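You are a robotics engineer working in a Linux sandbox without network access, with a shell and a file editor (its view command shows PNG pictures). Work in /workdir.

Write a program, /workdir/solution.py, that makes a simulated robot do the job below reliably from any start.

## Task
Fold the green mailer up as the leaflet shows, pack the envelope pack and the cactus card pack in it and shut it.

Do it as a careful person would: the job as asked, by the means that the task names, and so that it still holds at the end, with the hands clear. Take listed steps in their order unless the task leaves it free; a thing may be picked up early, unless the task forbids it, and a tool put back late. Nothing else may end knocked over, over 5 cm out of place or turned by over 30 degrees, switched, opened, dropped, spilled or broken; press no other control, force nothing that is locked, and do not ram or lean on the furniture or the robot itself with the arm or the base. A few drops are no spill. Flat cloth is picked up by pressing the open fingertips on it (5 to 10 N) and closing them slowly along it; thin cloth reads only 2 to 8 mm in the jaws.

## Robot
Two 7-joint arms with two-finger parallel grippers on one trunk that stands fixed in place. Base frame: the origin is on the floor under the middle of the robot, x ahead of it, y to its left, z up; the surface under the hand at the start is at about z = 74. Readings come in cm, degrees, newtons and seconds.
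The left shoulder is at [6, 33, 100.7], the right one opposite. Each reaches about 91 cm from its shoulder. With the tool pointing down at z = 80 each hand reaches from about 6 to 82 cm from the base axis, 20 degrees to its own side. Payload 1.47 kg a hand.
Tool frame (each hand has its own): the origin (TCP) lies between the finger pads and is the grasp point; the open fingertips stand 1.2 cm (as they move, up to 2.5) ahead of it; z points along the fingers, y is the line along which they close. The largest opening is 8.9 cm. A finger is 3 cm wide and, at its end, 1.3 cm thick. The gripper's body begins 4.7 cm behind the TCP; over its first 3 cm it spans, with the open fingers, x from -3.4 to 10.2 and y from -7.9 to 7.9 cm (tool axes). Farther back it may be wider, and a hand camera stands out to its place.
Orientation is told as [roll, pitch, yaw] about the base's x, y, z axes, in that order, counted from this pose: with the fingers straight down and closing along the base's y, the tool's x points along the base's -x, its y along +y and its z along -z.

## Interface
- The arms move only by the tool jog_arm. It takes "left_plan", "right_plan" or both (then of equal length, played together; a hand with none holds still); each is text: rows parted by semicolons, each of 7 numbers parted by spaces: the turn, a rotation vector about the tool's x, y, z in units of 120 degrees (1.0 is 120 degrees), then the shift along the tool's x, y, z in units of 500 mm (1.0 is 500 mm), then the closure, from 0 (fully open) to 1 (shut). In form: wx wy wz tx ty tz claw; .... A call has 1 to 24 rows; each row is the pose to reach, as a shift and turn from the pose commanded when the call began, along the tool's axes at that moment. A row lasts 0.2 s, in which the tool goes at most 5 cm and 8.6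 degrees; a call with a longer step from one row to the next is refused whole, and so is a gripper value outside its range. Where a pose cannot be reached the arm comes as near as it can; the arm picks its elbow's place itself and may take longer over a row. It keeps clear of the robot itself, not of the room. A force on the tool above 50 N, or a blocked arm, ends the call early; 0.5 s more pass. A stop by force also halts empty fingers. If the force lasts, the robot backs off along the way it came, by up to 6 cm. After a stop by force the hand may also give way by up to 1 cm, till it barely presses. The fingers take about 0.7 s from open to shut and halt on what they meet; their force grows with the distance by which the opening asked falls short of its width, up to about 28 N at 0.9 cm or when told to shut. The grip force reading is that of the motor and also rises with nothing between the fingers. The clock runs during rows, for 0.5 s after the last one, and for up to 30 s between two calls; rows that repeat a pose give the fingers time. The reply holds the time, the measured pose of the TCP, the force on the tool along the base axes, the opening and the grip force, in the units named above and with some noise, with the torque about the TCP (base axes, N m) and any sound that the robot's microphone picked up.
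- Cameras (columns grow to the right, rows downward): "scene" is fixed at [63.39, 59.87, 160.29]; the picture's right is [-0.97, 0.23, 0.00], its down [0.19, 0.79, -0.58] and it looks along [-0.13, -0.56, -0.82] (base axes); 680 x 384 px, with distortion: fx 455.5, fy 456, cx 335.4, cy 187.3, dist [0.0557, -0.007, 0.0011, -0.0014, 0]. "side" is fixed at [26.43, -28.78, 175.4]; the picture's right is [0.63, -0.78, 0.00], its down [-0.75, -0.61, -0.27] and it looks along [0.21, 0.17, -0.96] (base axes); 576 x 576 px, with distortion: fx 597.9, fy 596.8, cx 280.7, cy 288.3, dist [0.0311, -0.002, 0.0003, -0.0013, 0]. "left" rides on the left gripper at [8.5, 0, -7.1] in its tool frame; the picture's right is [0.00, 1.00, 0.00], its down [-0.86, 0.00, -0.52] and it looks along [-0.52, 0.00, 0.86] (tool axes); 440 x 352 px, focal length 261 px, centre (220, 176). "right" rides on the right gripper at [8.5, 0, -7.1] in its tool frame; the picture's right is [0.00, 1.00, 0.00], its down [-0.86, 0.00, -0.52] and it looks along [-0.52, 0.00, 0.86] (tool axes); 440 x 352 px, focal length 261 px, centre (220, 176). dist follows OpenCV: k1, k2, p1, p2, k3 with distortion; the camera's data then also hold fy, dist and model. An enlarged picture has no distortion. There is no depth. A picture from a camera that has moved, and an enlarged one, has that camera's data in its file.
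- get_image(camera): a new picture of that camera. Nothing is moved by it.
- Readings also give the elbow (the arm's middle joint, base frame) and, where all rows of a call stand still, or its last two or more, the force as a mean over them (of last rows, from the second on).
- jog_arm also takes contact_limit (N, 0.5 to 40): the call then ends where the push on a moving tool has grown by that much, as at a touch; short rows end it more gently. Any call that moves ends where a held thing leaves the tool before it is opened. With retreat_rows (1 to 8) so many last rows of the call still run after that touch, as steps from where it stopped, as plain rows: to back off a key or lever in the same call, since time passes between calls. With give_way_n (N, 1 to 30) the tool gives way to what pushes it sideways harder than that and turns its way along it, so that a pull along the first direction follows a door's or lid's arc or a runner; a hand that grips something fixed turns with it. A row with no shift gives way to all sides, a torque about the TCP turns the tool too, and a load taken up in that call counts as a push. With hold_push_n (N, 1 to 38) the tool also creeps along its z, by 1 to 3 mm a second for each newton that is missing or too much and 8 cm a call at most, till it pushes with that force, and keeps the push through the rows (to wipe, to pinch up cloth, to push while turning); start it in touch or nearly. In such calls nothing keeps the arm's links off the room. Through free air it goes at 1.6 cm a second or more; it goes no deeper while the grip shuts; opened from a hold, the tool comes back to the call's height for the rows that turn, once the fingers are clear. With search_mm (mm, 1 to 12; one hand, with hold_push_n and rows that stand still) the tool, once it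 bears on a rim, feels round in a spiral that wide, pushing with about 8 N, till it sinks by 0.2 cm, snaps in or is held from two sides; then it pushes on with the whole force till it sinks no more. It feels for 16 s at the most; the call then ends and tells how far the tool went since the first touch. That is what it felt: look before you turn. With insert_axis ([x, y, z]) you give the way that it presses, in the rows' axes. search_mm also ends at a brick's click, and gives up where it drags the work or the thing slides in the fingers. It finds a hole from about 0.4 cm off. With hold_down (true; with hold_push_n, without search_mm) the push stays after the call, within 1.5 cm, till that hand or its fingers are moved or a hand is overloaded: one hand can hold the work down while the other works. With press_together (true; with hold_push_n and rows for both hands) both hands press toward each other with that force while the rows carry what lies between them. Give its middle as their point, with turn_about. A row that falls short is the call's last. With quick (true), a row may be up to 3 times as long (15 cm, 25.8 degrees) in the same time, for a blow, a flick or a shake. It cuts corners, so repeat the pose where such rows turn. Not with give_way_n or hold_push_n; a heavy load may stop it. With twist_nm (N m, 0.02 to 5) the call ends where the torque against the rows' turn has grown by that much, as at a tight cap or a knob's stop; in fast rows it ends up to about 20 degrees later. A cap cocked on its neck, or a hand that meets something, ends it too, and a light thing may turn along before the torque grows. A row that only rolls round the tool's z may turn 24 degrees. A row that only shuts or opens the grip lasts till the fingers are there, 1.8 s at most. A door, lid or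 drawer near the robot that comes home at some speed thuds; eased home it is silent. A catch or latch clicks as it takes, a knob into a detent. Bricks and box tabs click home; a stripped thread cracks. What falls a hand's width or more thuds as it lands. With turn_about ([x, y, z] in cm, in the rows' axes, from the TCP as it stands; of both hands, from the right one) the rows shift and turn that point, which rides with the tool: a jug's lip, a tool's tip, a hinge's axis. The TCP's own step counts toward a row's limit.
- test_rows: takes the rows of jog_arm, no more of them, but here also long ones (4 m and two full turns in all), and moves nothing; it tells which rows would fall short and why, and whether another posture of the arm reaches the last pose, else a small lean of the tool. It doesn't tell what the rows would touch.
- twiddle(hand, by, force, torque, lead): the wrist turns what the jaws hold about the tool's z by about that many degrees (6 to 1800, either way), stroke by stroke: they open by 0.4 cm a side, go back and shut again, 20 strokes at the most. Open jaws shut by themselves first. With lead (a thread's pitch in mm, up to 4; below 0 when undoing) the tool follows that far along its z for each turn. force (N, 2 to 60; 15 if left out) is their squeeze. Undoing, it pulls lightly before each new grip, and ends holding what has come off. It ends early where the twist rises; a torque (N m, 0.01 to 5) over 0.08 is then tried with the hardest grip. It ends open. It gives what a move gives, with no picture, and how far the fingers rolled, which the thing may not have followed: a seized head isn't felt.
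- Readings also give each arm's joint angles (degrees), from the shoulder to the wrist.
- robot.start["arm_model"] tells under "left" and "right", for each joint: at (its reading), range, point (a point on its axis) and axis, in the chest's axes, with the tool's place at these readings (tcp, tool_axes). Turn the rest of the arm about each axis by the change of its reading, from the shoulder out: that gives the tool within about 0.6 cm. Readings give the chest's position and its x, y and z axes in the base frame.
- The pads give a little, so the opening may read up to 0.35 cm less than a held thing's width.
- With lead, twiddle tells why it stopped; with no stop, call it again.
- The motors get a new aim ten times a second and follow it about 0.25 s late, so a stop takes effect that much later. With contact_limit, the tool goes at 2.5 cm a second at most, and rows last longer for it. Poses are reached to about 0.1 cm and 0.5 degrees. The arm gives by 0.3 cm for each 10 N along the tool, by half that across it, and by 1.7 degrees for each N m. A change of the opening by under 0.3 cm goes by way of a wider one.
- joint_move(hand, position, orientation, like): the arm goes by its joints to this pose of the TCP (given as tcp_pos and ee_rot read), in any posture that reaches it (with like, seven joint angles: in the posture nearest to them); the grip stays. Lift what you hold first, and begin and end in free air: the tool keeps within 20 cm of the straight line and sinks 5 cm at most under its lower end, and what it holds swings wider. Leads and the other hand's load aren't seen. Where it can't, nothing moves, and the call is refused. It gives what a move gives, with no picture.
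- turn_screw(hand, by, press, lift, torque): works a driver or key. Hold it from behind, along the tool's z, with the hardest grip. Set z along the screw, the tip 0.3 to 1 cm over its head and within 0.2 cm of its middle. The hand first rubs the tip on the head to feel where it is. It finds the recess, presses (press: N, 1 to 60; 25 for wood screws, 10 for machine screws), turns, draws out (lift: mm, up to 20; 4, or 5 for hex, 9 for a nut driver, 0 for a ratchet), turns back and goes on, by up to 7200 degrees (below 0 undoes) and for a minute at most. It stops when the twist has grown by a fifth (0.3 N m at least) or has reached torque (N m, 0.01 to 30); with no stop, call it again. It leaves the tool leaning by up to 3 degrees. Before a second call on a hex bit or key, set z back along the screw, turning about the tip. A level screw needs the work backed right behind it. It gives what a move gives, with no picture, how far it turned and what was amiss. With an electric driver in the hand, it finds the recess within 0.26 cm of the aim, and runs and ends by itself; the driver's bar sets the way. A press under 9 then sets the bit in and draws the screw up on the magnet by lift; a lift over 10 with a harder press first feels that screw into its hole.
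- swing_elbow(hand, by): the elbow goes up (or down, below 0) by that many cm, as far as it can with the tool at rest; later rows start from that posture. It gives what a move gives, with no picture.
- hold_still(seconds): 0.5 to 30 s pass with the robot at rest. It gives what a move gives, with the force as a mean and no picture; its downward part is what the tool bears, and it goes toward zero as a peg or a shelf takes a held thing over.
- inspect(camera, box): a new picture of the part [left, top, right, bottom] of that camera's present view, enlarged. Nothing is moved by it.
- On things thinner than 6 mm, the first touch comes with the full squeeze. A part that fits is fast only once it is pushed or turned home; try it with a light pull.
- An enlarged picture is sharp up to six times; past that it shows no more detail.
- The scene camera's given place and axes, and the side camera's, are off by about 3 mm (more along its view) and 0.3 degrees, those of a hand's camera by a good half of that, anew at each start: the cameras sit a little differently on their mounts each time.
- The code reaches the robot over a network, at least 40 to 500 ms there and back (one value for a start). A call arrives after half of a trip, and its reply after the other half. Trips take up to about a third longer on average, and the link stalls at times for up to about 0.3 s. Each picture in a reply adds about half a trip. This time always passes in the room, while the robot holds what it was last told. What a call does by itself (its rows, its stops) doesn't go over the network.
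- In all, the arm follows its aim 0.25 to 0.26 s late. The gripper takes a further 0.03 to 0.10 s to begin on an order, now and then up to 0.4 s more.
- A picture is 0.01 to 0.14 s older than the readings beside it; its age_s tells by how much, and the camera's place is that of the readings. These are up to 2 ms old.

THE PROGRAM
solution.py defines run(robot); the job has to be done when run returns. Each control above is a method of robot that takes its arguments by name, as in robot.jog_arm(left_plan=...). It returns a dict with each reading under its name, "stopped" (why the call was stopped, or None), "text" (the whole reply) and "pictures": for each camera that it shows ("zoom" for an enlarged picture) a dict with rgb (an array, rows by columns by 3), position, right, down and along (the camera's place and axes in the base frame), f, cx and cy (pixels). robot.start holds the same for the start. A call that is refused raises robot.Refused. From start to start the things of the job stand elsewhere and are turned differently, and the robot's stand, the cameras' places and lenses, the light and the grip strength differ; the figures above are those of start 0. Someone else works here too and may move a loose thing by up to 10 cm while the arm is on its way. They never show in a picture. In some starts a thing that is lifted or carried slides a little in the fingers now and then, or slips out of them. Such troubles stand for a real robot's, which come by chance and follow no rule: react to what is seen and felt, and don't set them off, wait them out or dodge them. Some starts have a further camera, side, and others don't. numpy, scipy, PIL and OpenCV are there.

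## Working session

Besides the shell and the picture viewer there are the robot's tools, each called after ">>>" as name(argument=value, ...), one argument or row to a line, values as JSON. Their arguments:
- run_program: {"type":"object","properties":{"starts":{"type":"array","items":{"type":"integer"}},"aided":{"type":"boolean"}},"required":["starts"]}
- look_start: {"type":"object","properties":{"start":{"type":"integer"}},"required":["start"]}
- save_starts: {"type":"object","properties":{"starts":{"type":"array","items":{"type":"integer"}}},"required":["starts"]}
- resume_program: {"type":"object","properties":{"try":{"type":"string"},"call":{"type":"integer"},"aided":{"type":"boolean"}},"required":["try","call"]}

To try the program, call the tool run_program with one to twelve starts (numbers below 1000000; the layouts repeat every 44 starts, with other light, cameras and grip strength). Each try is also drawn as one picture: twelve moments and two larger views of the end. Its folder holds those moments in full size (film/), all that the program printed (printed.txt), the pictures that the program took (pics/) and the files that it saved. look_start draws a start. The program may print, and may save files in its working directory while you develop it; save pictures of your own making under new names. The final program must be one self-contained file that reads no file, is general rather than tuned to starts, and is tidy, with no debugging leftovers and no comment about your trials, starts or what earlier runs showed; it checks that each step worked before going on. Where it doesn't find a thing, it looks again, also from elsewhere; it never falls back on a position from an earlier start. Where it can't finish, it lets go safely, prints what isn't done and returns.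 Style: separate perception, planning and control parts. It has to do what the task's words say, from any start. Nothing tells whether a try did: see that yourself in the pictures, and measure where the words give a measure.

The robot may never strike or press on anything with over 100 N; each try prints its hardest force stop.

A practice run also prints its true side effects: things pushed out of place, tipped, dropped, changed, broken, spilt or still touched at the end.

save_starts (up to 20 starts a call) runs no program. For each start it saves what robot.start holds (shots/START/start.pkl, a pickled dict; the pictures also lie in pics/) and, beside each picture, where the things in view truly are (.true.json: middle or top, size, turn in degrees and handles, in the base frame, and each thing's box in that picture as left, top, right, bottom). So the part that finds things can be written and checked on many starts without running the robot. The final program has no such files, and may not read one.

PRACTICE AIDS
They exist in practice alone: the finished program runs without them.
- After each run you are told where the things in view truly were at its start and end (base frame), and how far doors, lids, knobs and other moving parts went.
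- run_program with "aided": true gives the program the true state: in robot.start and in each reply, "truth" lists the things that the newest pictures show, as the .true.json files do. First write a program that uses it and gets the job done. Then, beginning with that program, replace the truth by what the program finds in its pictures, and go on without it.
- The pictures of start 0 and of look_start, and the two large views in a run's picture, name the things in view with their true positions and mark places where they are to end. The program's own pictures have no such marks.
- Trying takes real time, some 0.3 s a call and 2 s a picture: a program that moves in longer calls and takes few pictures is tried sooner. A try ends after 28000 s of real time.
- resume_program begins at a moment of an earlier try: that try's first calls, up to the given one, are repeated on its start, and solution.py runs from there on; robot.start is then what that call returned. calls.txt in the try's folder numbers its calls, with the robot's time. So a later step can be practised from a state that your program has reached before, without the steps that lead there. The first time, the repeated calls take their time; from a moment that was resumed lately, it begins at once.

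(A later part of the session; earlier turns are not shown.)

```bash
cd /workdir && cat dev/f_geo.py dev/f_plan.py
```

```text
import collections
import contextlib
import math
import re

import cv2
import numpy as np
from scipy.spatial.transform import Rotation

# ---------------------------------------------------------------- geometry

X, Y, Z = np.eye(3)
TOOL_DOWN = np.diag([-1.0, 1.0, -1.0])
HANDS = ("left", "right")
SIGN = {"left": -1, "right": 1}
RIGHT, BACK, LEFT, FRONT = 0.0, 90.0, 180.0, 270.0
FULL_OPENING = 8.9
TABLE_Z, TABLE_DEPTH, TABLE_WIDTH = 74.0, 60.0, 85.0


def sin(deg):
    return math.sin(math.radians(deg))


def cos(deg):
    return math.cos(math.radians(deg))


def wrap(deg):
    return (deg + 180.0) % 360.0 - 180.0


def direction(bearing):
    return np.array([cos(bearing), sin(bearing), 0.0])


def bearing_of(vector):
    return math.degrees(math.atan2(vector[1], vector[0]))


def rot(axis, deg):
    """Rotation matrix about a unit axis."""
    x, y, z = axis
    k = np.array([[0, -z, y], [z, 0, -x], [-y, x, 0]])
    return np.eye(3) + sin(deg) * k + (1 - cos(deg)) * k @ k


def turn_between(a, b):
    return math.degrees(math.acos(min(1.0, max(-1.0, (np.trace(a.T @ b) - 1) / 2))))


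def tip_ahead(opening):
    """How far the fingertips stand ahead of the TCP; the fingers swing on links."""
    return -1.75 + math.sqrt(4.2 ** 2 - (opening / 2 - 1.45) ** 2) + 0.25 * max(0.0, 1 - opening / 4)


class Pose:
    """A pose of a hand: TCP, tool axes as columns, and the opening of the jaws."""

    def __init__(self, pos, axes, opening):
        self.pos, self.axes, self.opening = np.array(pos, float), axes, opening

    def moved(self, shift):
        return Pose(self.pos + shift, self.axes, self.opening)

    def opened(self, opening):
        return Pose(self.pos, self.axes, opening)

    def back(self, distance):
        return self.moved(-distance * self.axes[:, 2])

    def turned(self, centre, axis, deg):
        turn = rot(axis, deg)
        return Pose(centre + turn @ (self.pos - centre), turn @ self.axes, self.opening)

    def tip(self):
        return self.pos + tip_ahead(self.opening) * self.axes[:, 2]


class Frame:
    """A frame that stands on the table. For the mailer: u right, v to the lid, w up."""

    def __init__(self, x, y, yaw):
        self.origin, self.yaw, self.axes = np.array([x, y, TABLE_Z]), wrap(yaw), rot(Z, yaw)

    def distance(self, other):
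        return float(np.linalg.norm(other.origin - self.origin))

    def shifted(self, shift, turn=0.0):
        return Frame(*(self.origin + shift)[:2], self.yaw + turn)

    def world(self, points):
        return np.asarray(points, float) @ self.axes.T + self.origin

    def local(self, points):
        return (np.asarray(points, float) - self.origin) @ self.axes

    def pose(self, point, camera, lean=0.0, towards=0.0, opening=0.0, at=(0.0, 0.0)):
        """The pose that puts the spot `at` (tool x, y) of the fingertips on `point`.

        The hand's camera sticks out to the bearing `camera`; the hand then leans
        by `lean` degrees from the vertical to the bearing `towards`.
        """
        axes = self.axes @ rot((-sin(towards), cos(towards), 0), lean) @ rot(Z, camera + 180) @ TOOL_DOWN
        return Pose(self.world(point) - axes @ (at[0], at[1], tip_ahead(opening)), axes, opening)


# ---------------------------------------------------------------- the mailer

CARD = 0.15
WALL_V, WALL_H = 5.85, 6.0
EAR_U, SIDE_U, ROLL_U, INNER_U, FLAP_END = 8.85, 9.07, 15.08, 15.56, 21.5
LID_V, TUCK_V, TUCK_END, WING_U = 11.85, 23.35, 28.75, 8.26


def mailer_panels():
    """name: (parent, point on the hinge, hinge axis, outline in the flat blank)."""
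    def both(half):
        return half + [(-u, v) for u, v in half[::-1]]

    panels = {
        "base": (None, None, None, both([(SIDE_U, -WALL_V), (SIDE_U, WALL_V)])),
        "front": ("base", (0, -WALL_V), -X, both([(1.1, -LID_V), (EAR_U, -LID_V), (EAR_U, -WALL_V)])
                  + [(-0.8, -11.05), (0, -10.75), (0.8, -11.05)]),
        "back": ("base", (0, WALL_V), X, both([(EAR_U, WALL_V), (EAR_U, LID_V)])),
        "lid": ("back", (0, LID_V), X, both([(WING_U, LID_V), (WING_U, TUCK_V)])),
        "tuck": ("lid", (0, TUCK_V), X, both([(7.82, TUCK_V), (7.82, 26.7), (7.65, 27.5), (7.2, 28.15),
                                              (6.55, 28.6), (5.75, TUCK_END)])),
    }
    ear = [(EAR_U, 6.05), (13.9, 6.05), (14.35, 6.5), (14.35, 10.1), (11.9, 11.42), (EAR_U, 11.68)]
    wing = [(WING_U, 12.05), (9.1, 12.2), (9.9, 12.55), (10.9, 13.25), (11.9, 14.35), (12.75, 15.65),
            (13.48, 17.0), (13.48, 21.0), (WING_U, 22.85)]
    for side, s in (("left", -1), ("right", 1)):
        for name, parent, hinge, outline in (
                ("front ear", "front", EAR_U, [(u, -v) for u, v in ear]),
                ("back ear", "back", EAR_U, ear),
                ("outer", "base", SIDE_U, [(SIDE_U, -5.92), (ROLL_U, -5.92), (ROLL_U, 5.92), (SIDE_U, 5.92)]),
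                ("top", side + " outer", ROLL_U, [(ROLL_U, -5.65), (INNER_U, -5.65), (INNER_U, 5.65), (ROLL_U, 5.65)]),
                ("inner", side + " top", INNER_U, [(INNER_U, -5.65), (FLAP_END, -5.33), (FLAP_END, 5.33), (INNER_U, 5.65)]),
                ("wing", "lid", WING_U, wing)):
            panels[side + " " + name] = (parent, (s * hinge, 0), -s * Y, [(s * u, v) for u, v in outline])
    return panels


PANELS = mailer_panels()


def folded(angles):
    """name: (rotation, shift) of each panel in the mailer's frame, for these hinge angles."""
    placed = {}
    for name, (parent, point, axis, _) in PANELS.items():
        if parent is None:
            placed[name] = (np.eye(3), np.array([0, 0, CARD / 2]))
        else:
            turn, hinge = rot(axis, angles.get(name, 0.0)), np.array([point[0], point[1], 0.0])
            r, t = placed[parent]
            placed[name] = (r @ turn, t + r @ (hinge - turn @ hinge))
    return placed


def outlines(angles):
    """name: corners of each panel in the mailer's frame, for these hinge angles."""
    return {name: np.array(PANELS[name][3]) @ r[:, :2].T + t for name, (r, t) in folded(angles).items()}


# ---------------------------------------------------------------- the other things

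STAND_U, STAND_V, BOARD_LEAN, BOARD_HEIGHT = 21.0, 9.55, 28.0, 26.5
BOARD_SLOPE = sin(BOARD_LEAN) / cos(BOARD_LEAN)
STAND_FACES = [np.array([(-STAND_U, -STAND_V, CARD), (STAND_U, -STAND_V, CARD), (STAND_U, v, w), (-STAND_U, v, w)])
               for v, w in ((STAND_V, CARD), (BOARD_HEIGHT * BOARD_SLOPE - STAND_V, BOARD_HEIGHT))]

Pack = collections.namedtuple("Pack", "name size colour mark")
PACKS = (Pack("envelope pack", (9.2, 5.8, 1.6), "pink", (3.3, 5.8)),
         Pack("cactus card pack", (8.8, 5.5, 1.8), "white", (8.1, 4.85)))


class Table(collections.namedtuple("Table", "front left")):
    """The table top, by the x of its front edge and the y of its left edge."""

    def margin(self, points):
        """How far inside the table's edges the points lie."""
        x, y = points[..., 0], points[..., 1]
        return np.minimum(np.minimum(x - self.front, self.front + TABLE_DEPTH - x),
                          np.minimum(self.left - y, y - self.left + TABLE_WIDTH))


# ---------------------------------------------------------------- planning

SHOULDERS = {"left": np.array([6.0, 33.0, 100.7]), "right": np.array([6.0, -33.0, 100.7])}
WRIST_BEHIND, WRIST_REACH, ROBOT_FRONT = 24.5, 66.0, 17.5
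CAMERA_PLACE, CAMERA_TILT = np.array([8.5, 0.0, -7.1]), 31.3
FINGER = np.array([(x, y * half, -back) for x in (-1.5, 1.5) for y in (-1, 1)
                   for half, back in ((0.65, 0.0), (1.25, 0.9), (1.25, 2.5))])
WORLD = Frame(0, 0, 0)
BALANCE = np.array([0.0, 5.9, 0.0])
OFF_THE_LID = 12.0


def other(hand):
    return HANDS[1 - HANDS.index(hand)]


def mirrored(side, bearing):
    """Bearings are given for the mailer's right side."""
    return bearing if side == "right" else 180 - bearing


def lean_and_bearing(axes):
    """Splits an orientation into its lean (a rotation vector) and the camera's bearing."""
    normal = np.cross(-Z, axes[:, 2])
    size = np.linalg.norm(normal)
    lean = normal * math.atan2(size, -axes[2, 2]) / max(size, 1e-9)
    return lean, bearing_of(Rotation.from_rotvec(-lean).apply(axes[:, 0]))


def wrist_place(hand, pose):
    return pose.back(WRIST_BEHIND).pos - SHOULDERS[hand]


def reach(hand, pose):
    return np.linalg.norm(wrist_place(hand, pose))


def wrist_twist(hand, pose):
    """About what the last joint has to turn for this pose; it can't pass 175 degrees."""
    return wrap(lean_and_bearing(pose.axes)[1] - bearing_of(wrist_place(hand, pose)))


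def lookout(x, y, height):
    """The pose from which a hand's camera looks straight down on that spot."""
    axes = WORLD.pose((0, 0, 0), 0, CAMERA_TILT, 180).axes
    return Pose(WORLD.world((x, y, height)) - axes @ CAMERA_PLACE, axes, FULL_OPENING)


def rest(hand, opening):
    return WORLD.pose((34, -SIGN[hand] * 38, 30), -SIGN[hand] * 60, opening=opening)


# Where things go on the table

def stand_front(stand):
    return stand.world([(-STAND_U, -STAND_V, 0), (0, -STAND_V, 0)])[:, 0].min()


def into_stand(stand, points):
    """How deep the deepest of the points reaches into the stand's foot, with some air around that."""
    local = np.abs(stand.local(points))
    return np.maximum(np.minimum(STAND_U + 1 - local[..., 0], STAND_V + 1 - local[..., 1]), 0).max(axis=-1)


def rim(angles):
    """Points along the edges of the panels, as far as they are near the table."""
    points = np.vstack([np.linspace(face, np.roll(face, 1, axis=0), 3, endpoint=False).reshape(-1, 3)
                        for face in outlines(angles).values()])
    return points[(points[:, 2] < 4) & (np.linalg.norm(points[:, :2], axis=1) > 10)]


def wall_reach(box):
    """The longer of the reaches that the two arms need to raise the back wall."""
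    return max(reach("left", under_the_tuck(box)[1]), reach("right", blank_hold(box, -4.2)))


def wall_station(table, stand):
    """For the front and back walls: the tuck flap overhangs the left edge, so a finger gets under it."""
    places = [Frame(max(table.front + x, ROBOT_FRONT + 22), table.left - 22.8 * cos(yaw) - 2 * sin(yaw), yaw)
              for x in (10, 8.5) for yaw in range(0, 21, 5)]
    return min(places, key=lambda place: into_stand(stand, place.world(rim({}))) + place.yaw / 20
               + max(0, wall_reach(place) - WRIST_REACH))


def at_station(box, station):
    """Whether the tuck flap lies within 2 cm of its place over the edge, and the rest of the blank about right."""
    flap = (2, TUCK_V, 0)
    return (abs(box.world(flap)[1] - station.world(flap)[1]) < 2 and abs(box.origin[0] - station.origin[0]) < 2.5
            and abs(wrap(box.yaw - station.yaw)) < 8 and wall_reach(box) < max(70, wall_reach(station) + 1.5))


def box_station(table, stand):
    """For the rest: the front faces the robot, and either hand has one side."""
    return Frame(max(table.front + 9, min(50, stand_front(stand) - 13), 44), max(3, table.left - 49), -90)


def parking_spot(table, station, pack, neighbour):
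    """A place for a pack to the right of the side flap's reach, with room for the fingers; None if it lies well."""
    edge, far = station.origin[1] - 29.5, min(table.front + 23, 65)
    if pack.origin[1] < edge + 1.5 and pack.origin[0] < far + 1:
        return None
    wanted = Frame(table.front + (6 if pack.origin[0] < neighbour.origin[0] else 19), edge, 0)
    spots = [Frame(x, y, 90) for x in np.arange(table.front + 6, far)
             for y in np.arange(edge, table.left - TABLE_WIDTH + 5, -1)]
    return min(spots or [wanted], key=lambda spot: spot.distance(wanted) + 5 * max(0, 12.5 - spot.distance(neighbour)))


def route(start, goal, angles, table, stand):
    """Frames along which the mailer slides to the goal, clear of the stand and the robot, and well on the table."""
    share = np.linspace(0, 1, 21)[:, None]
    straight = (*start.origin[:2], start.yaw) + share * (*(goal.origin - start.origin)[:2], wrap(goal.yaw - start.yaw))
    points = np.vstack([(0, 0, 0), BALANCE, rim(angles)])

    def bent(bends):
        return straight + np.sin(np.pi * share) * (*bends[:2], 0) + np.sin(2 * np.pi * share) * (*bends[2:], 0)

    def score(bends):
        places = bent(bends)
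        swept = np.array([Frame(*place).world(points) for place in places])
        trouble = (into_stand(stand, swept) + np.maximum(ROBOT_FRONT - swept[..., 0].min(axis=1), 0)
                   + 2 * np.maximum(7 - table.margin(swept[:, :2]).min(axis=1), 0))
        return -np.square(trouble).mean() - 0.02 * np.square(bends).sum() ** 0.5

    return [Frame(*place) for place in bent(climb(score, np.zeros(4), np.full(4, 3.0)))]


def stroke(frames, table, stand):
    """The way of the left hand's open fingertips that slide the flat blank through these frames.

    The card slips a little under them, so they go and turn further than it should. It turns
    with them only while it slides, so where the way is too short for the turn they stir as well.
    """
    start = frames[0]
    steps = np.array([(*(frame.origin - start.origin)[:2], wrap(frame.yaw - start.yaw)) for frame in frames])
    laps = max(0, math.ceil((abs(steps[-1, 2]) / 2 - start.distance(frames[-1]) - 2) / 12))
    share = np.linspace(0, 1, 9 + 8 * laps)
    steps = np.array([np.interp(share, np.linspace(0, 1, len(steps)), column) for column in steps.T]).T

    def poses(spot, camera):
        first = start.pose(spot, camera, opening=FULL_OPENING)
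        return [Pose(first.pos + 1.15 * (start.shifted((x, y, 0), turn).world(spot) - start.world(spot))
                     + 2 * (direction(360 * laps * s) - X), rot(Z, 1.15 * turn) @ first.axes, FULL_OPENING)
                for s, (x, y, turn) in zip(share, steps)]

    def trouble(path):
        return max(max(0, 6.5 - table.margin(pose.pos)) + max(0, abs(wrist_twist("left", pose)) - 135) / 5
                   + max(0, reach("left", pose) - WRIST_REACH + 2)
                   + max(0, 8 - np.max(np.abs(stand.local(pose.pos)[:2]) - (STAND_U, STAND_V))) for pose in path)

    spots = (17.5, 9, -8.5, 0) if abs(steps[-1, 2]) > 25 else (9, -8.5, 0)
    return min((poses((0, v, CARD), camera) for v in spots for camera in (BACK, FRONT)), key=trouble)


# Getting the blank out from under the leaflet's board

def blank_points():
    """A grid of points all over the flat blank, and how far each is from the blank's edge."""
    inside = np.zeros((130, 130), np.uint8)
    for face in outlines({}).values():
        cv2.fillPoly(inside, [np.rint(8 * (2 * face[:, 1::-1] + 60)).astype(np.int32)], 1, cv2.LINE_8, 3)
    cells = np.argwhere(inside)
    return np.c_[(cells - 60) / 2, np.zeros(len(cells))], cv2.distanceTransform(inside, cv2.DIST_L2, 3)[inside > 0] / 2


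Pinch = collections.namedtuple("Pinch", "way depth middle hold")


def find_pinch(box, stand, table):
    """How the blank gets out from between the stand's foot and its board, or None if it isn't in there.

    Gives the way and the distance to pull, the middle of the stretch of the board's
    edge that lies on the card, and a spot in line with that where the blank can be held.
    """
    points, inset = blank_points()
    local = stand.local(box.world(points))
    under = local[(abs(local[:, 1] + STAND_V) < 0.4) & (abs(local[:, 0]) < STAND_U + 0.5)]
    if not len(under):
        return None
    middle = np.clip((under[:, 0].min() + under[:, 0].max()) / 2, 1.5 - STAND_U, STAND_U - 1.5)
    options = []
    for slant in range(-10, 21, 5):
        way = direction(FRONT - slant)
        travel = (local[:, 1] + STAND_V) / -way[1]
        depth = travel[abs(local[:, 0] + travel * way[0]) < STAND_U + 0.5].max()
        along, aside = ((local - under.mean(axis=0)) @ axis for axis in (way, np.cross(Z, way)))
        cost = (3 * abs(aside) + 0.5 * abs(along - 27) + 10 * np.maximum(2.5 - inset, 0)
                + 10 * np.maximum(3 - table.margin(box.world(points)), 0))
        options.append((depth + cost.min() + abs(slant) / 20, Pinch(stand.axes @ way, max(depth, 0), middle, box.world(points[cost.argmin()]))))
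    return min(options, key=lambda option: option[0])[1]


def stand_lag(stand, home):
    """How far the left and the right end of the board have come forward from their places."""
    return -STAND_V - home.local(stand.world([(-STAND_U, -STAND_V, 0), (STAND_U, -STAND_V, 0)]))[:, 1]


def carried(box, stand, goal):
    """Where the blank lies when the stand, which pinches it, has come to that goal."""
    return Frame(*goal.world(stand.local(box.origin))[:2], box.yaw + goal.yaw - stand.yaw)


def board_push(stand, along):
    """The right hand's shut fingers low on the board. The hand lies back to its shoulder, clear of the left arm."""
    return stand.pose((along, 2 * BOARD_SLOPE - STAND_V - 0.5, 2), BACK + 42, 55, FRONT + 42)


# The front and back walls

def wall_push(box, side, along, out, up, lean):
    """A shut finger that comes from that side, with its leading edge `out` from the middle."""
    return box.pose(out * direction(side) + along * direction(side + 90) + up * Z, side, lean, side, at=(-1.5, 0))


def wall_arc(box, side, along, angles, radius=4.7):
    """The finger's way on the outside of the front or back wall as that turns through the angles."""
    return [wall_push(box, side, along, WALL_V + radius * cos(a) + CARD / 2 * sin(a),
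                      CARD / 2 + radius * sin(a) - CARD / 2 * cos(a),
                      np.interp(a, (30, 70, 115, 141, 160), (25, 42, 24, 24, 20))) for a in angles]


def blank_hold(box, v):
    """The right hand's fingertips on the blank. The hand leans away from the rising lid."""
    return box.pose((2, v, CARD), FRONT, 32, FRONT, 6.0, at=(1.5, 0))


def under_the_tuck(box):
    """Down beside the table's edge, under the overhanging tuck flap and up with it."""
    return [wall_push(box, BACK, -2, *spot) for spot in (
        (32, 4, 55), (32, -2.3, 55), (26.2, -2.3, 55), (26, 1.5, 58), (24, 9, 68), (20.5, 10.2, 72))]


def lid_arc(box, hinge, angles):
    """The finger's way under the lid as all of the blank beyond the front or the back wall's hinge turns up."""
    knots, radii, leans = (((21, 45, 70, 88), (28.2, 28, 27.8, 27.5), (72, 72, 58, 52)) if hinge < 0 else
                           ((32, 60, 100), (16, 16.25, 16.6), (64, 64, 50)))
    return [wall_push(box, BACK, -2, hinge + np.interp(a, knots, radii) * cos(a), np.interp(a, knots, radii) * sin(a),
                      np.interp(a, knots, leans)) for a in angles]


def wall_grip(box, side):
    """The open jaws across the front wall, near that side's end of it."""
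    outward = mirrored(side, RIGHT)
    return box.pose((SIGN[side] * 4.3, -WALL_V, 3.0), outward, 26, outward, 1.5).opened(4)


def carry_grip(box):
    return box.pose((2, -WALL_V, 3.0), RIGHT, opening=1.5).opened(4)


# The ears and the side flaps

def against(box, angles, panel, spot, camera, lean, towards, gap=0.0):
    """A shut finger whose flank lies on the outer face of a panel, at that spot of the flat blank."""
    turn, shift = folded(angles)[panel]
    outward = -turn[:, 2]
    axes = box.axes.T @ box.pose((0, 0, 0), camera, lean, towards).axes
    standoff = -(FINGER @ axes.T @ outward).min() + CARD / 2 + gap
    return box.pose(turn[:, :2] @ spot + shift + standoff * outward, camera, lean, towards)


def ear_push(box, angles, side, end, angle, gap=0.0):
    name = f"{side} {end} ear"
    if end == "front":
        spot, camera, lean, towards = (EAR_U + 3.4, -8.8), -30.0, 10.0, 10.0
    else:
        spot = (EAR_U + np.interp(angle, (0, 90), (4.2, 3.2)), 8.7)
        camera = towards = np.interp(angle, (0, 60, 150), (0, -25, -58))
        lean = np.interp(angle, (0, 60, 150), (44, 42, 30))
    return against(box, {**angles, name: angle}, name, (SIGN[side] * spot[0], spot[1]),
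                   mirrored(side, camera), lean, mirrored(side, towards), gap)


def ear_grip(box, wall, ear):
    """The open jaws across the left back ear, with the back wall and the ear at those angles."""
    turn, shift = folded({"back": 90, "left back ear": ear})["left back ear"]
    outward = 180 + ear
    upright = box.pose(turn[:, :2] @ (-EAR_U - 4.3, WALL_V + 2.6) + shift, outward + 180, 30, outward, 1.0)
    return upright.turned(box.world((0, WALL_V, 0)), box.axes[:, 0], wall - 90).opened(4)


def rocked(box, pose, side, angle, foot):
    """A pose carried along as the box is rocked onto that side."""
    return pose.turned(box.world((SIGN[side] * foot, 0, 0)), box.axes[:, 1], SIGN[side] * angle)


def flap_pose(box, side, out, up, lean, opening, finger="outer"):
    """The jaws across a side flap; the place is that of the tip of the "inner" or the "outer" finger."""
    sign = SIGN[side]
    axes = rot(box.axes[:, 1], sign * lean) @ box.pose((0, 0, 0), BACK, 17, FRONT).axes
    edge = sign * (opening / 2 if finger == "outer" else -opening / 2 - 0.65)
    return Pose(box.world((sign * out, -2.0, up)) - axes @ (0, edge, tip_ahead(opening)), axes, opening)


def at_flap(box, side, along, above, rock, wall, finger, opening=4.2):
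    """A flap pose counted from the flap's foot, with the box rocked away and the outer wall raised."""
    angle = rock + wall
    return flap_pose(box, side, SIDE_U * (2 * cos(rock) - 1) + along * cos(angle) - above * sin(angle),
                     2 * SIDE_U * sin(rock) + along * sin(angle) + above * cos(angle), 58, opening, finger)


def roll_pinch(box, side, up, opening):
    """The jaws over a rolled side wall, with their tips at that height."""
    return flap_pose(box, side, 9.15, up, 0, max(opening, 0.6)).opened(opening)


# The packs and the lid

def pack_grip(frame, pack, lean, lift=0.0):
    """The jaws across a pack's width, with the camera on the side to which the frame's x axis points."""
    return frame.pose((0, 0, 0.65 + lift), 0, lean, 0, pack.size[1])


def easiest_grip(frame, pack, leans):
    """The way round (as a frame) and the lean in which the right hand takes a pack best."""
    def strain(option):
        grip = pack_grip(option[0], pack, option[1]).back(5)
        return (max(0, abs(wrist_twist("right", grip) - 15) - 115) / 4 + max(0, reach("right", grip) - WRIST_REACH + 2)
                + abs(wrap(option[0].yaw - 110)) / 200)

    return min(((frame.shifted(0, turn), lean) for lean in leans for turn in (0, 180)), key=strain)


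def pack_place(box):
    """In the middle of the mailer, clear of the lid's wings and the tuck flap."""
    return Frame(*box.world((0, 0.3, 0))[:2], box.yaw + FRONT)


def lies_well(box, frame, pack):
    corners = box.local(frame.world([(x * pack.size[0] / 2, y * pack.size[1] / 2, 0) for x in (-1, 1) for y in (-1, 1)]))
    return abs(corners[:, 0]).max() < 6 and corners[:, 1].min() > 0.6 - WALL_V


def lid_pose(box, side, wall, slope, out, up, inward, opening, finger=0):
    """The jaws from that side across the lid, which stands at `slope` on the back wall.

    The place is counted from the middle of the lid's hinge: outward, up the lid, and
    off its inner face. It is that of the middle (0) or of the finger behind the lid (1).
    """
    turn, outward = rot(X, slope - 90), mirrored(side, RIGHT)
    hinge = np.array((0, WALL_V + WALL_H * cos(wall), CARD / 2 + WALL_H * sin(wall)))
    point = hinge + turn @ (SIGN[side] * out, finger * opening / 2 - inward, up)
    axes = box.axes @ turn @ box.axes.T @ box.pose((0, 0, 0), outward, 65, outward).axes
    return Pose(box.world(point) - axes[:, 2] * tip_ahead(opening), axes, opening)
```

```bash
cd /workdir && cat dev/f_ctl.py dev/f_dbg.py
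```

```text
# ---------------------------------------------------------------- control

ROW_TIME, ROWS_PER_CALL, TOP_SPEED = 0.2, 24, 24.5


class Failed(Exception):
    """A step didn't work."""


def blend(a, b, share):
    turn = Rotation.from_matrix(a.axes.T @ b.axes).as_rotvec()
    return Pose(a.pos + share * (b.pos - a.pos), a.axes @ Rotation.from_rotvec(share * turn).as_matrix(),
                a.opening + share * (b.opening - a.opening))


class Arms:
    """Plays lists of poses on the two arms and keeps track of what they were last told."""

    def __init__(self, robot):
        self.robot, self.reading = robot, robot.start
        self.aim = {hand: self.measured(hand) for hand in HANDS}
        self.fixes = dict.fromkeys(HANDS, 0)
        self.heard = ""

    def measured(self, hand):
        axes = Rotation.from_euler("xyz", self.reading[hand + "_ee_rot"], degrees=True).as_matrix() @ TOOL_DOWN
        return Pose(self.reading[hand + "_tcp_pos"], axes, min(FULL_OPENING, self.reading[hand + "_grip_width"]))

    def force(self, hand):
        return np.array(self.reading.get(hand + "_mean force", self.reading[hand + "_ft_force"]), float)

    def wait(self, seconds):
        self.reading = self.robot.hold_still(seconds=seconds)

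    def move(self, paths, speed=20.0, spin=40.0, carrying=False, **options):
        """Takes each hand through its poses (cm/s, degrees/s). Returns why it stopped early, or None."""
        rows = self._rows(paths, speed * ROW_TIME, spin * ROW_TIME)
        self.heard = ""
        while rows:
            count = 1
            while count < min(len(rows), ROWS_PER_CALL) and self._in_range(rows[count]):
                count += 1
            stop = self._call(rows[:count], options)
            if stop and "left the tool" in stop and not carrying:
                # Fingertips that only pressed on the card count as holding it.
                done = re.search(r"row (\d+)", stop)
                left = rows[min(count, int(done.group(1))) - 1 if done else count - 1:]
                rows = self._rows({hand: [row[hand] for row in left] for hand in paths},
                                  speed * ROW_TIME, spin * ROW_TIME)
            elif stop:
                return stop
            else:
                rows = rows[count:]
        return None

    def both(self, paths, **options):
        """Moves the hands where nothing should stop them."""
        stop = self.move(paths, **options)
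        if stop:
            raise Failed(f"the {' or '.join(paths)} arm was stopped: {stop}")

    def go(self, hand, *poses, **options):
        self.both({hand: poses}, **options)

    def grip(self, hand, opening):
        """Opens or shuts the jaws where they are, and tells their width then."""
        self.go(hand, self.aim[hand].opened(opening))
        return self.measured(hand).opening

    def let_go(self, hand, opening=4.0, distance=7.0):
        self.grip(hand, opening)
        self.go(hand, self.aim[hand].back(distance))

    def touch(self, hand, goal, limit=3.0, speed=1.2):
        """Creeps toward the goal; tells whether something was met on the way."""
        return bool(self.move({hand: [goal]}, speed=speed, contact_limit=limit))

    def press(self, hand, newtons, depth=1.8):
        """Lowers the fingertips on what is under them and leans on it. Returns the pose of first touch."""
        if not self.touch(hand, self.aim[hand].moved(-Z * depth)):
            raise Failed(f"the {hand} hand found nothing to press on")
        touched = self.measured(hand)
        self.lean(hand, newtons)
        return touched

    def lean(self, hand, newtons):
        for _ in range(6):
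            missing = newtons - self.force(hand)[2]
            if abs(missing) < min(2.5, 0.25 * newtons):
                break
            self.go(hand, *[self.aim[hand].moved(-Z * 0.026 * missing)] * 3, speed=1.2)

    def travel(self, hand, goal, height, carrying=False):
        """A short way: up to that height, over to the goal and down to it."""
        self._rise(hand, height, carrying)
        self.go(hand, *self._swing(hand, goal.moved(Z * max(0.0, height - goal.pos[2]))), goal,
                speed=TOP_SPEED, spin=42.5, carrying=carrying)

    def fly(self, hand, goal, height=106.0):
        """A long way, high over all things. It ends with the elbow up, whatever the posture was before."""
        self._rise(hand, height)
        for level in (height, height - 5, height - 10):
            above = goal.moved(Z * max(0.0, level - goal.pos[2])).opened(self.aim[hand].opening)
            sign = SIGN[hand]
            posture = [sign * bearing_of(wrist_place(hand, above)), 10, 0, 120, 0, 55, -sign * wrist_twist(hand, above)]
            angles = Rotation.from_matrix(above.axes @ TOOL_DOWN).as_euler("xyz", degrees=True)
            try:
                self.reading = self.robot.joint_move(hand=hand, position=above.pos.tolist(),
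                                                     orientation=angles.tolist(), like=posture)
            except self.robot.Refused:
                continue
            if self.reading["stopped"]:
                self._lose_aims()
                raise Failed(f"the {hand} arm was stopped: {self.reading['stopped']}")
            self.aim[hand] = above
            return self.go(hand, goal, speed=TOP_SPEED)
        return self.travel(hand, goal, height - 10)

    def park(self, hand):
        goal = rest(hand, self.aim[hand].opening)
        if np.linalg.norm(goal.pos - self.aim[hand].pos) > 3:
            self.fly(hand, goal)

    def _rise(self, hand, height, carrying=False):
        start = self.aim[hand]
        if start.pos[2] < height - 0.5:
            stop = self.move({hand: [start.moved(Z * (height - start.pos[2]))]},
                             speed=10 if carrying else TOP_SPEED, carrying=carrying)
            if stop and stop != "out of reach":
                raise Failed(f"the {hand} arm was stopped: {stop}")

    def _swing(self, hand, goal):
        """Poses on the straight way to the goal, turned the way round that the wrist allows."""
        start = self.aim[hand]
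        (lean0, bearing), (lean1, _) = lean_and_bearing(start.axes), lean_and_bearing(goal.axes)
        joint, twist = -SIGN[hand] * self.reading[hand + "_joint angles"][6], wrist_twist(hand, start)
        if np.linalg.norm(lean0) < 0.7:
            twist = joint + wrap(twist - joint)
        turn = (wrist_twist(hand, goal) - twist
                + wrap(bearing_of(wrist_place(hand, goal)) - bearing_of(wrist_place(hand, start))))
        count = max(1, math.ceil(max(np.linalg.norm(goal.pos - start.pos) / 4.8,
                                     math.hypot(turn, math.degrees(np.linalg.norm(lean1 - lean0))) / 7.8)))
        return [Pose(start.pos + s * (goal.pos - start.pos),
                     Rotation.from_rotvec(lean0 + s * (lean1 - lean0)).as_matrix()
                     @ rot(Z, bearing + s * turn + 180) @ TOOL_DOWN,
                     start.opening + s * (goal.opening - start.opening)) for s in np.arange(1, count + 1) / count]

    def _rows(self, paths, step, turn):
        rows, last = [], {hand: self.aim[hand] for hand in paths}
        for goals in zip(*paths.values()):
            goal = dict(zip(paths, goals))
            count = max(1, *(math.ceil(max(np.linalg.norm(goal[h].pos - last[h].pos) / step,
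                                           turn_between(goal[h].axes, last[h].axes) / turn) - 1e-3) for h in paths))
            rows += [{h: blend(last[h], goal[h], (i + 1) / count) for h in paths} for i in range(count)]
            last = goal
        return rows

    def _in_range(self, row):
        return all(np.linalg.norm(pose.pos - self.aim[hand].pos) < 49
                   and turn_between(pose.axes, self.aim[hand].axes) < 118 for hand, pose in row.items())

    def _row_text(self, hand, pose):
        start = self.aim[hand]
        turn = Rotation.from_matrix(start.axes.T @ pose.axes).as_rotvec(degrees=True) / 120
        shift = start.axes.T @ (pose.pos - start.pos) / 50
        closure = min(1.0, max(0.0, 1 - pose.opening / FULL_OPENING))
        return " ".join(f"{value:.5f}" for value in (*turn, *shift, closure))

    def _lose_aims(self, hands=HANDS):
        for hand in hands:
            self.aim[hand], self.fixes[hand] = self.measured(hand).opened(self.aim[hand].opening), 0

    def _call(self, rows, options):
        plans = {hand + "_plan": "; ".join(self._row_text(hand, row[hand]) for row in rows) for hand in rows[0]}
        self.reading = self.robot.jog_arm(**plans, **options)
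        self.heard += self.reading["text"]
        self.aim.update(rows[-1])
        stop = self.reading["stopped"]
        if stop or "hold_push_n" in options or "give_way_n" in options:
            self._lose_aims(HANDS if stop else rows[-1])
            return stop
        for hand, goal in rows[-1].items():
            now = self.measured(hand).opened(goal.opening)
            if (f"{hand} hand out of reach" in self.reading["text"]
                    and (np.linalg.norm(now.pos - goal.pos) > 1.5 or turn_between(now.axes, goal.axes) > 4)):
                self._lose_aims([hand])
                stop = "out of reach"
            elif np.linalg.norm(self.force(hand)) < 2 and self.fixes[hand] < 6:
                # After a stop the commanded pose is known only roughly; free moves pin it down again.
                self.fixes[hand] += 1
                self.aim[hand] = blend(goal, now, 1 / self.fixes[hand])
        return stop


# ======== development layer (never in the final program)
import builtins, pickle, base64, sys, traceback, time
np.set_printoptions(precision=1, suppress=True, linewidth=250)
LOG, TRUTH, SEEN, G = [], {}, {}, {'calls': 0, 't': 0}
OPT = dict(first=0, last=99, state=None, moves=True, hook=None)
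NAMES = {'back wall': 'back', 'front wall': 'front', 'tuck flap': 'tuck', 'lid': 'lid'}
for _s in HANDS: NAMES.update({f'{_s} back ear': f'{_s} back ear', f'{_s} front ear': f'{_s} front ear', f'{_s} outer wall': f'{_s} outer', f'{_s} wall top': f'{_s} top', f'{_s} inner wall': f'{_s} inner', f'{_s} lid wing': f'{_s} wing'})
def print(*a): LOG.append(' '.join(map(str, a)))
def short(n): return ''.join(w[0] for w in n.split()) if ' ' in n else n[:4]
def changes():
    out = ''
    for n, t in TRUTH.items():
        if 'now' in t:
            if abs(t['now'] - SEEN.get(n, 0)) > 2.5: SEEN[n] = t['now']; out += ' %s=%.0f' % (short(n), t['now'])
        elif 'yaw' in t and 'centre' in t:
            p = np.r_[t['centre'], t['yaw'] / 5, t.get('tilt', 0) / 5]
            if n not in SEEN or np.abs(p - SEEN[n]).max() > .45: SEEN[n] = p; out += ' %s(%.1f,%.1f,%.1f|%.0f%s)' % (short(n).upper(), *t['centre'], t['yaw'], '/%d' % t['tilt'] if t.get('tilt') else '')
    return out
def true_box():
    m = TRUTH.get('green mailer')
    return m and Frame(*m['centre'][:2], m['yaw'])
def note(text):
    return ' | '.join(l[:110] for l in text.split('\n') if not l.startswith(('t:', 'left_', 'right_', 'chest')) and 'joints allow' not in l and 'stops so far' not in l and l.strip())
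class Spy:
    def __init__(s, r): s.__dict__['r'] = r
    def __getattr__(s, k):
        f = getattr(s.r, k)
        if k in ('start', 'Refused'): return f
        def g(**kw):
            G['calls'] += 1
            try: r = f(**kw)
            except s.r.Refused as e: print('  REFUSED', k, str(e)[:200]); raise
            TRUTH.update({t['name'].replace('green mailer ', ''): t for t in r.get('truth', [])}); G['t'] = r.get('t', G['t'])
            if k in ('jog_arm', 'joint_move', 'hold_still'):
                fr = sys._getframe(1); chain = []
                while fr: chain.append((fr.f_code.co_name, fr.f_lineno, type(fr.f_locals.get('self')).__name__)); fr = fr.f_back
                names = [c[0] for c in chain]; top = next((c for c in chain if c[2] in ('Job', 'Scene')), chain[0])
                ch, nt = changes(), note(r['text']); B = true_box() or G['job'].scene.box or WORLD
                nt = '' if 'changed by as much' in nt and 'hear' not in nt else nt
                quiet = any(n in names for n in ('fly', 'travel', 'lean', 'park'))
                if ch or nt or not quiet:
                    o = '%d %.0fs %s:%d' % (G['calls'], r['t'], top[0][:9], top[1])
                    for h in HANDS:
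                        F = np.array(r.get(h + '_mean force', r[h + '_ft_force']))
                        if h + '_plan' in kw or kw.get('hand') == h or np.linalg.norm(F) > 2.5:
                            ax = Rotation.from_euler('xyz', r[h + '_ee_rot'], degrees=True).as_matrix() @ TOOL_DOWN; w = min(8.9, r[h + '_grip_width'])
                            o += ' %s(%.1f,%.1f,%.1f)w%.1f' % (h[0].upper(), *B.local(Pose(r[h + '_tcp_pos'], ax, w).tip()), w)
                            if np.linalg.norm(F) > 2: o += 'F(%.0f,%.0f,%.0f)' % tuple(B.axes.T @ F)
                            if nt and 'hear' not in nt: o += 'q' + ','.join('%.0f' % q for q in r[h + '_joint angles'])
                    print(o + ch, nt)
            return r
        return g
def err(F, n, m=360):
    t = TRUTH.get(n)
    return 'none' if F is None else '(%.1f,%.1f|%.0f)' % (*F.origin[:2], F.yaw) if not t else 'err(%.2f,%.2f|%.1f)' % (*(F.origin[:2] - t['centre'][:2]), (F.yaw - t['yaw'] + m / 2) % m - m / 2)
_fit = fit_mailer
def fit_mailer(views, guess, angles, unsure, spread):
    B, a, q = _fit(views, guess, angles, unsure, spread); T = {NAMES[n]: t['now'] for n, t in TRUTH.items() if n in NAMES}
    print('  * fit call %d v%d s%.0f %s q%.3f' % (G['calls'], len(views), spread, err(B, 'green mailer'), q), *['%s %.0f/%.0f' % (short(n), a[n], T.get(n, -99)) for n in unsure], changes())
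    return B, a, q
_fp = find_pack
def find_pack(view, pack, *a, **k):
    F = _fp(view, pack, *a, **k); print('  * pack', short(pack.name), err(F, pack.name, 180), changes()); return F
_fs = find_stand
def find_stand(*a):
    F = _fs(*a); print('  * stand', err(F, 'mailer leaflet'), F and '%.1f,%.1f|%.0f' % (*F.origin[:2], F.yaw)); return F
_hm = has_moved
def has_moved(view, box, angles):
    faces = [box.world(face) for face in outlines(angles).values()]
    print('  * confirm call %d' % G['calls'], Silhouette(view, view.green(), np.vstack(faces), 4).misfit(faces), err(box, 'green mailer'))
    pickle.dump((view.position, view.axes, view.focal, view.centre, view.green().astype(np.float16), plain(box), angles), open('confirm%d.pkl' % G['calls'], 'wb'))
    return _hm(view, box, angles)
_pi = find_pinch
def find_pinch(*a):
    p = _pi(*a)
    if p: print('  * pinch way %.0f depth %.1f mid %.1f hold' % (bearing_of(p.way), p.depth, p.middle), p.hold)
    return p
def plain(v):
    return ('F', *map(float, v.origin[:2]), float(v.yaw)) if isinstance(v, Frame) else ('P', v.pos.tolist(), v.axes.tolist(), float(v.opening)) if isinstance(v, Pose) else ('T', *map(float, v)) if isinstance(v, Table) \
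        else ('D', [(k.name if isinstance(k, Pack) else k, plain(x)) for k, x in v.items()]) if isinstance(v, dict) else ('L', [p.name for p in v]) if isinstance(v, list) else ('A', v.tolist()) if isinstance(v, np.ndarray) else ('V', float(v) if isinstance(v, np.floating) else v)
def unplain(v):
    k = v[0]; P = {p.name: p for p in PACKS}
    return Frame(*v[1:]) if k == 'F' else Pose(v[1], np.array(v[2]), v[3]) if k == 'P' else Table(*v[1:]) if k == 'T' else {P.get(n, n): unplain(x) for n, x in v[1]} if k == 'D' else [P[n] for n in v[1]] if k == 'L' else np.array(v[1], np.float32) if k == 'A' else v[1]
_steps = Job.steps
def steps(job):
    G['job'] = job; out = []
    if OPT['state']:
        st = OPT['state']; G['calls'] += st['call']
        for k, v in st['scene'].items(): setattr(job.scene, k, unplain(v))
        job.arms.aim = unplain(st['aim']); job.arms.fixes = dict.fromkeys(HANDS, 6)
    def wrap_step(i, name, f):
        def g():
            print('#### %d %s call %d t=%.0f' % (i, name, G['calls'], G['t']))
            if not G.get(i):
                G[i] = 1; open('state%d.txt' % i, 'w').write(repr(dict(call=G['calls'], aim=plain(job.arms.aim), scene={k: plain(v) for k, v in vars(job.scene).items() if k not in ('robot', 'arms')})))
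            try: return f()
            except Exception as e:
                print('!!!! ' + ' < '.join('%s:%d' % (f.name, f.lineno) for f in traceback.extract_tb(e.__traceback__)[:0:-1]), repr(e)[:300]); raise
            finally: open('log.txt', 'w').write('\n'.join(LOG) + '\n')
        return g
    S = list(_steps(job)) + [('end', lambda: OPT['hook'] and OPT['hook'](job), None)]
    return [(n, wrap_step(i, n, f), h) for i, (n, f, h) in enumerate(S) if OPT['first'] <= i <= OPT['last']] + ([('end', wrap_step(OPT['last'] + 1, 'end', S[-1][1]), None)] if OPT['last'] < len(S) - 1 else [])
Job.steps = steps
_run = run
def run(robot):
    if OPT['state'] and 'left_tcp_pos' not in robot.start: robot.start = robot.hold_still(seconds=.5); G['calls'] += 1
    try: _run(Spy(robot))
    except Exception as e: print('CRASH ' + ' < '.join('%s:%d' % (f.name, f.lineno) for f in traceback.extract_tb(e.__traceback__)[::-1]), repr(e)[:300])
    finally: open('log.txt', 'w').write('\n'.join(LOG) + '\n'); builtins.print(LOG[-1][-200:])
```

```bash
cd /workdir && cat dev/f_see.py; ls runs | tail -15; ls dev
```

```text
# ---------------------------------------------------------------- perception

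MISFIT = 0.08


class View:
    """A picture with its camera's place. Colours are counted in parts of the table's colour."""

    def __init__(self, picture, wood=None):
        self.position = np.array(picture["position"], float)
        self.axes = np.array([picture[name] for name in ("right", "down", "along")], float).T
        self.focal, self.centre = picture["f"], np.array([picture["cx"], picture["cy"]]) - 0.5
        self.rgb = cv2.GaussianBlur(picture["rgb"].astype(np.float32), (0, 0), 0.6) + 1
        self.wood = self._table_colour() if wood is None else wood
        self.rgb /= self.wood

    def _table_colour(self):
        """Of all that lies in front of the robot, the table's wood is the least blue."""
        colours = self.plan(self.rgb, (47, -28), (80, 30), TABLE_Z, 0.5, np.nan).reshape(-1, 3)
        colours = colours[colours[:, 1] > 0.5 * np.nanmedian(colours[:, 1])]
        blue = np.log(colours[:, 2] / colours[:, 0])
        return np.median(colours[abs(blue - np.percentile(blue, 12)) < 0.1], axis=0)

    def project(self, points):
        seen = (points - self.position) @ self.axes
        return self.focal * seen[..., :2] / np.maximum(seen[..., 2:], 1.0) + self.centre

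    def on_table(self):
        """Where each pixel's ray meets the table's plane."""
        pixels = np.moveaxis(np.indices(self.rgb.shape[:2])[::-1], 0, -1)
        rays = np.dstack([(pixels - self.centre) / self.focal, np.ones(pixels.shape[:2])]) @ self.axes.T
        return self.position + rays * (TABLE_Z - self.position[2]) / np.minimum(rays[..., 2:], -1e-3)

    def plan(self, image, low, high, z, step, unseen=0.0):
        """The image as seen from above on the level z: rows along x, columns along y."""
        x, y = np.meshgrid(np.arange(low[0], high[0], step), np.arange(low[1], high[1], step), indexing="ij")
        pixels = self.project(np.dstack([x, y, np.full_like(x, z)])).astype(np.float32)
        return cv2.remap(image, pixels, None, cv2.INTER_LINEAR, borderValue=(unseen,) * 3)

    def green(self):
        """From 1 on green card to -1 on wood. Grey may be an arm that hides the card, so it counts less."""
        red, green, _ = np.moveaxis(self.rgb, -1, 0)
        return np.interp(np.log((green + 0.02) / (red + 0.02)),
                         (0.05, 0.15, 0.27, 0.45), (-1, -0.4, -0.3, 1)).astype(np.float32)

    def paper(self, colour):
        """From 1 on pink or white paper to -1 on wood."""
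        red, green, blue = np.log(np.moveaxis(self.rgb, -1, 0))
        if colour == "pink":
            likeness = np.minimum((blue - green - 0.14) / 0.08, (0.08 - green + red) / 0.05)
        else:
            likeness = np.minimum((blue - red - 0.17) / 0.1, (0.16 - abs(green - red - 0.2)) / 0.08)
        return np.clip(likeness, -1, 1) * (green > -0.9)


def climb(score, start, spread):
    """Seeks the highest score near the start, by sampling from a cloud that shrinks around the best."""
    rng = np.random.default_rng(0)
    mean, cover = np.array(start, float), np.diag(np.square(spread, dtype=float))
    count = 16 + 4 * len(mean)
    weights = np.log(count // 4 + 0.5) - np.log(np.arange(1, count // 4 + 1))
    weights /= weights.sum()
    rate = min(0.55, 2.6 / len(mean))
    for _ in range(round(13 / rate)):
        steps = rng.multivariate_normal(np.zeros(len(mean)), cover, count)
        best = steps[np.argsort([-score(mean + step) for step in steps])[:len(weights)]]
        mean, cover = mean + weights @ best, (1 - rate) * cover + rate * (best.T * weights) @ best
    return mean


class Silhouette:
    """Tells how much of a view's evidence a set of flat faces covers, in square centimetres."""

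    def __init__(self, view, evidence, corners, margin):
        self.view = view
        per_cm = view.focal / np.linalg.norm(corners.mean(axis=0) - view.position)
        pixels, size = view.project(corners), np.array(evidence.shape[::-1])
        self.low = np.clip(pixels.min(axis=0) - margin * per_cm, 0, size - 2).astype(int)
        high = np.clip(pixels.max(axis=0) + margin * per_cm, self.low + 2, size).astype(int)
        crop = evidence[self.low[1]:high[1], self.low[0]:high[0]].astype(np.float32)
        self.evidence = cv2.resize(crop, None, fx=2, fy=2)
        self.per_cm = 2 * per_cm

    def mask(self, faces):
        mask = np.zeros(self.evidence.shape, np.uint8)
        pixels = np.rint(16 * (2 * (self.view.project(np.vstack(faces)) - self.low) + 0.5)).astype(np.int32)
        first = 0
        for face in faces:
            cv2.fillPoly(mask, [pixels[first:first + len(face)]], 1, cv2.LINE_8, 4)
            first += len(face)
        return mask

    def covered(self, faces):
        mask = self.mask(faces)
        return cv2.mean(self.evidence, mask)[0] * cv2.countNonZero(mask) / self.per_cm ** 2

    def misfit(self, faces):
        """The areas that speak for the faces, and against them: wood within their outline, or the thing beyond."""
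        mask = self.mask(faces)
        inside = cv2.distanceTransform(mask, cv2.DIST_L2, 3) / self.per_cm
        outside = cv2.distanceTransform(1 - mask, cv2.DIST_L2, 3) / self.per_cm
        against = (abs(inside - 1.2) < 0.8) & (self.evidence < -0.8) | (abs(outside - 1.2) < 0.8) & (self.evidence > 0.5)
        return np.array([((mask > 0) & (self.evidence > 0.5)).sum(), against.sum()]) / self.per_cm ** 2


def find_table(views):
    """Finds the front and left edges, as the first steps in colour on the way out from the middle."""
    def edge(axis, low, high, inward):
        steps = []
        for view in views:
            hidden = cv2.dilate(((view.green() > -0.1) | (view.rgb[..., 1] < 0.2)).astype(np.uint8), np.ones((5, 5)))
            colour = np.where(hidden[..., None], np.nan, np.log(view.rgb)).astype(np.float32)
            colour = np.moveaxis(view.plan(colour, low, high, TABLE_Z, 0.2, np.nan), axis, 0)
            inner, outer = (colour[4:], colour[:-4])[::inward]
            steps.append(np.where(inner[..., 2] - inner[..., 0] < 0.2, np.abs(inner - outer).max(axis=2), np.nan))
        rise = np.array([np.median(row[row >= 0]) if (row >= 0).sum() > 50 else 0.0 for row in np.hstack(steps)])
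        strong = np.flatnonzero(rise > max(0.11, 0.4 * rise.max()))
        if not len(strong):
            return None
        first = strong[-1] if inward > 0 else strong[0]
        return low[axis] + 0.2 * (strong[abs(strong - first) < 6].mean() + 2)

    front = edge(0, (19, -28), (52, 31), 1)
    left = front and edge(1, (front + 1, 28), (front + 55, 64), -1)
    return Table(front, left) if left else None


def find_stand(views, table, guess, spread):
    """The frame of the leaflet's stand, or None."""
    def faces(place):
        frame = Frame(*place)
        return [frame.world(face) for face in STAND_FACES]

    start = (*guess.origin[:2], guess.yaw)
    tests = [Silhouette(view, np.where(view.green() > 0, -0.4, view.paper("white"))
                        * (table.margin(view.on_table()) > 1.5), np.vstack(faces(start)), 3 * spread) for view in views]
    place = climb(lambda p: sum(test.covered(faces(p)) for test in tests), start, (spread, spread, 1.5 * spread))
    agree, against = sum(test.misfit(faces(place)) for test in tests)
    return Frame(*place) if agree > 60 and against < 0.4 * agree else None


def find_blank(views):
    """A rough frame of the flat blank, wherever it lies."""
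    low, high = (-10, -60), (115, 90)
    evidence = sum(view.plan(cv2.blur(view.green(), (4, 4)), low, high, TABLE_Z, 1.0) for view in views)
    best = (-np.inf, None)
    for yaw in range(0, 360, 6):
        shape = np.zeros((61, 61), np.float32)
        for face in outlines({}).values():
            cv2.fillPoly(shape, [np.rint(8 * (face @ rot(Z, yaw).T + 30)[:, 1::-1]).astype(np.int32)], 1, cv2.LINE_8, 3)
        _, score, _, (column, row) = cv2.minMaxLoc(cv2.matchTemplate(evidence, shape, cv2.TM_CCORR) / shape.sum())
        best = max(best, (score, Frame(low[0] + row + 30, low[1] + column + 30, yaw)), key=lambda pair: pair[0])
    return best[1]


def fit_mailer(views, guess, angles, unsure, spread):
    """The mailer's frame and hinge angles that explain the views best, and the share that they don't explain.

    `unsure` names the hinges that may differ from `angles`, and by about how much.
    """
    def faces(values):
        frame = Frame(*values[:3])
        return [frame.world(face) for face in outlines({**angles, **dict(zip(unsure, values[3:]))}).values()]

    def score(values):
        shape = faces(values)
        return sum(test.covered(shape) for test in tests) - 0.3 * np.square((values - start) / spreads).sum()

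    start = np.array([*guess.origin[:2], guess.yaw, *(angles.get(name, 0.0) for name in unsure)])
    spreads = np.array([spread, spread, 3 * spread, *unsure.values()])
    tests = [Silhouette(view, view.green(), np.vstack(faces(start)), 4 + 2 * spread) for view in views]
    values = climb(score, start, spreads)
    agree, against = sum(test.misfit(faces(values)) for test in tests)
    return Frame(*values[:3]), {**angles, **dict(zip(unsure, values[3:]))}, against / agree if agree > 60 else 1.0


def has_moved(view, box, angles):
    """Whether the mailer, as far as the view shows it, is clearly not in that place."""
    faces = [box.world(face) for face in outlines(angles).values()]
    agree, against = Silhouette(view, view.green(), np.vstack(faces), 4).misfit(faces)
    return against > 1e3 + 0.2 * agree


def find_pack(view, pack, low, high, lift=0.0):
    """The frame of a pack that lies flat between those corners, by the mark on its top; or None.

    Either mark holds more blue light than what is around it, by a level that the shadows decide.
    """
    step, z = 0.1, TABLE_Z + lift + pack.size[2]
    blue, paper = (view.plan(image, low, high, z, step) for image in (view.rgb[..., 2], view.paper(pack.colour)))
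    best = (0.9, None)
    for level in np.geomspace(0.4, 2.0, 16):
        count, labels, stats, _ = cv2.connectedComponentsWithStats((blue > level).astype(np.uint8))
        for label in range(1, count):
            if 0.6 < stats[label, cv2.CC_STAT_AREA] * step ** 2 / np.prod(pack.mark) < 1.3:
                mark = labels == label
                (x, y), (a, b), yaw = cv2.minAreaRect(np.argwhere(mark).astype(np.float32))
                for size, turn in (((a, b), 0), ((b, a), 90)):
                    error = np.abs(np.array(size) * step + step - pack.mark).max()
                    if error < best[0] and paper[mark].mean() > 0:
                        best = (error, Frame(low[0] + x * step, low[1] + y * step, yaw + turn))
    return best[1]
045_start8
046_start1
046_start2
047_start0
047_start1
047_start3
047_start7
048_start10
048_start12
048_start14
048_start16
048_start3
048_start4
048_start6
048_start8
arm_model.txt
arms.py
clear.py
ctl.py
dbg.py
e1.py
e10.py
e11.py
e12.py
e13.py
e14.py
e15.py
e16.py
e17.py
e18.py
e19.py
e2.py
e3.py
e4.py
e5.py
e6.py
e7.py
e8.py
e9.py
f_ctl.py
f_dbg.py
f_geo.py
f_job.py
f_plan.py
f_see.py
geo.py
lay.py
lib0.py
lib1.py
mock.py
plan.py
quiet.py
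st.py
vis.py
walls.py
```

```bash
cd /workdir && ls shots | head -50; ls shots/3 shots/3/pics 2>/dev/null; ls runs/048_start3 runs/048_start3/film | head -40; cat dev/arms.py | head -80
```

```text
0
1
10
11
12
13
14
15
16
17
18
19
2
3
4
5
6
7
8
9
shots/3:
pics
start.pkl

shots/3/pics:
000_left.json
000_left.png
000_left.true.json
000_right.json
000_right.png
000_right.true.json
000_scene.json
000_scene.png
000_scene.true.json
000_side.json
000_side.png
000_side.true.json
runs/048_start3:
calls.txt
film
film.png
log.txt
pics
printed.txt
solution.py
state0.txt
state1.txt
state2.txt

runs/048_start3/film:
00_0s.png
01_28s.png
02_51s.png
03_76s.png
04_99s.png
05_129s.png
06_159s.png
07_204s.png
08_255s.png
09_324s.png
10_401s.png
11_484s.png
src=''.join(open(f'/workdir/dev/f_{n}.py').read() for n in ('geo','see','plan')); exec(src)
c=open('/workdir/dev/clear.py').read(); exec(c[c.index('def hand_boxes'):])
np.set_printoptions(precision=1,suppress=True,linewidth=200)
def chain(h,q):
    p,R,ax,pt=fk(h,q); P=[pt[1],pt[2],pt[3],pt[4],pt[5],pt[6],p-5*R[:,2],p+2*R[:,2]]
    return np.vstack([np.linspace(a,b,8) for a,b in zip(P,P[1:])])
def gap(ql,qr):
    a,b=chain('left',ql),chain('right',qr); d=np.linalg.norm(a[:,None]-b[None],axis=2); i,j=np.unravel_index(d.argmin(),d.shape); return d.min(),i//8,j//8
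def solve(h,pose):
    s=SIGN[h]; return ik(h,[s*bearing_of(wrist_place(h,pose)),10,0,120,0,55,-s*wrist_twist(h,pose)],pose,60)
J={0:((51.8,8.9,4),(78.6,-15.2,-86),30,39),1:((53.9,11.4,-116),(84.2,-19.3,-90),35,39),3:((60.2,31.1,-116),(82.3,-6.9,-98),40,44),4:((52.6,8,-119),(73.4,-16.8,-91),25,34),
5:((58.9,26.1,-134),(85.4,-5.1,-96),40,49),12:((57,29,-119),(86.6,-1.9,-87),45,49),14:((49.9,33.8,-6),(77,8.9,-88),30,54),16:((52.5,29.4,-122),(77.4,-8,-99),35,44),18:((46.6,29.8,-110),(77.6,-6.7,-91),35,49)}
```

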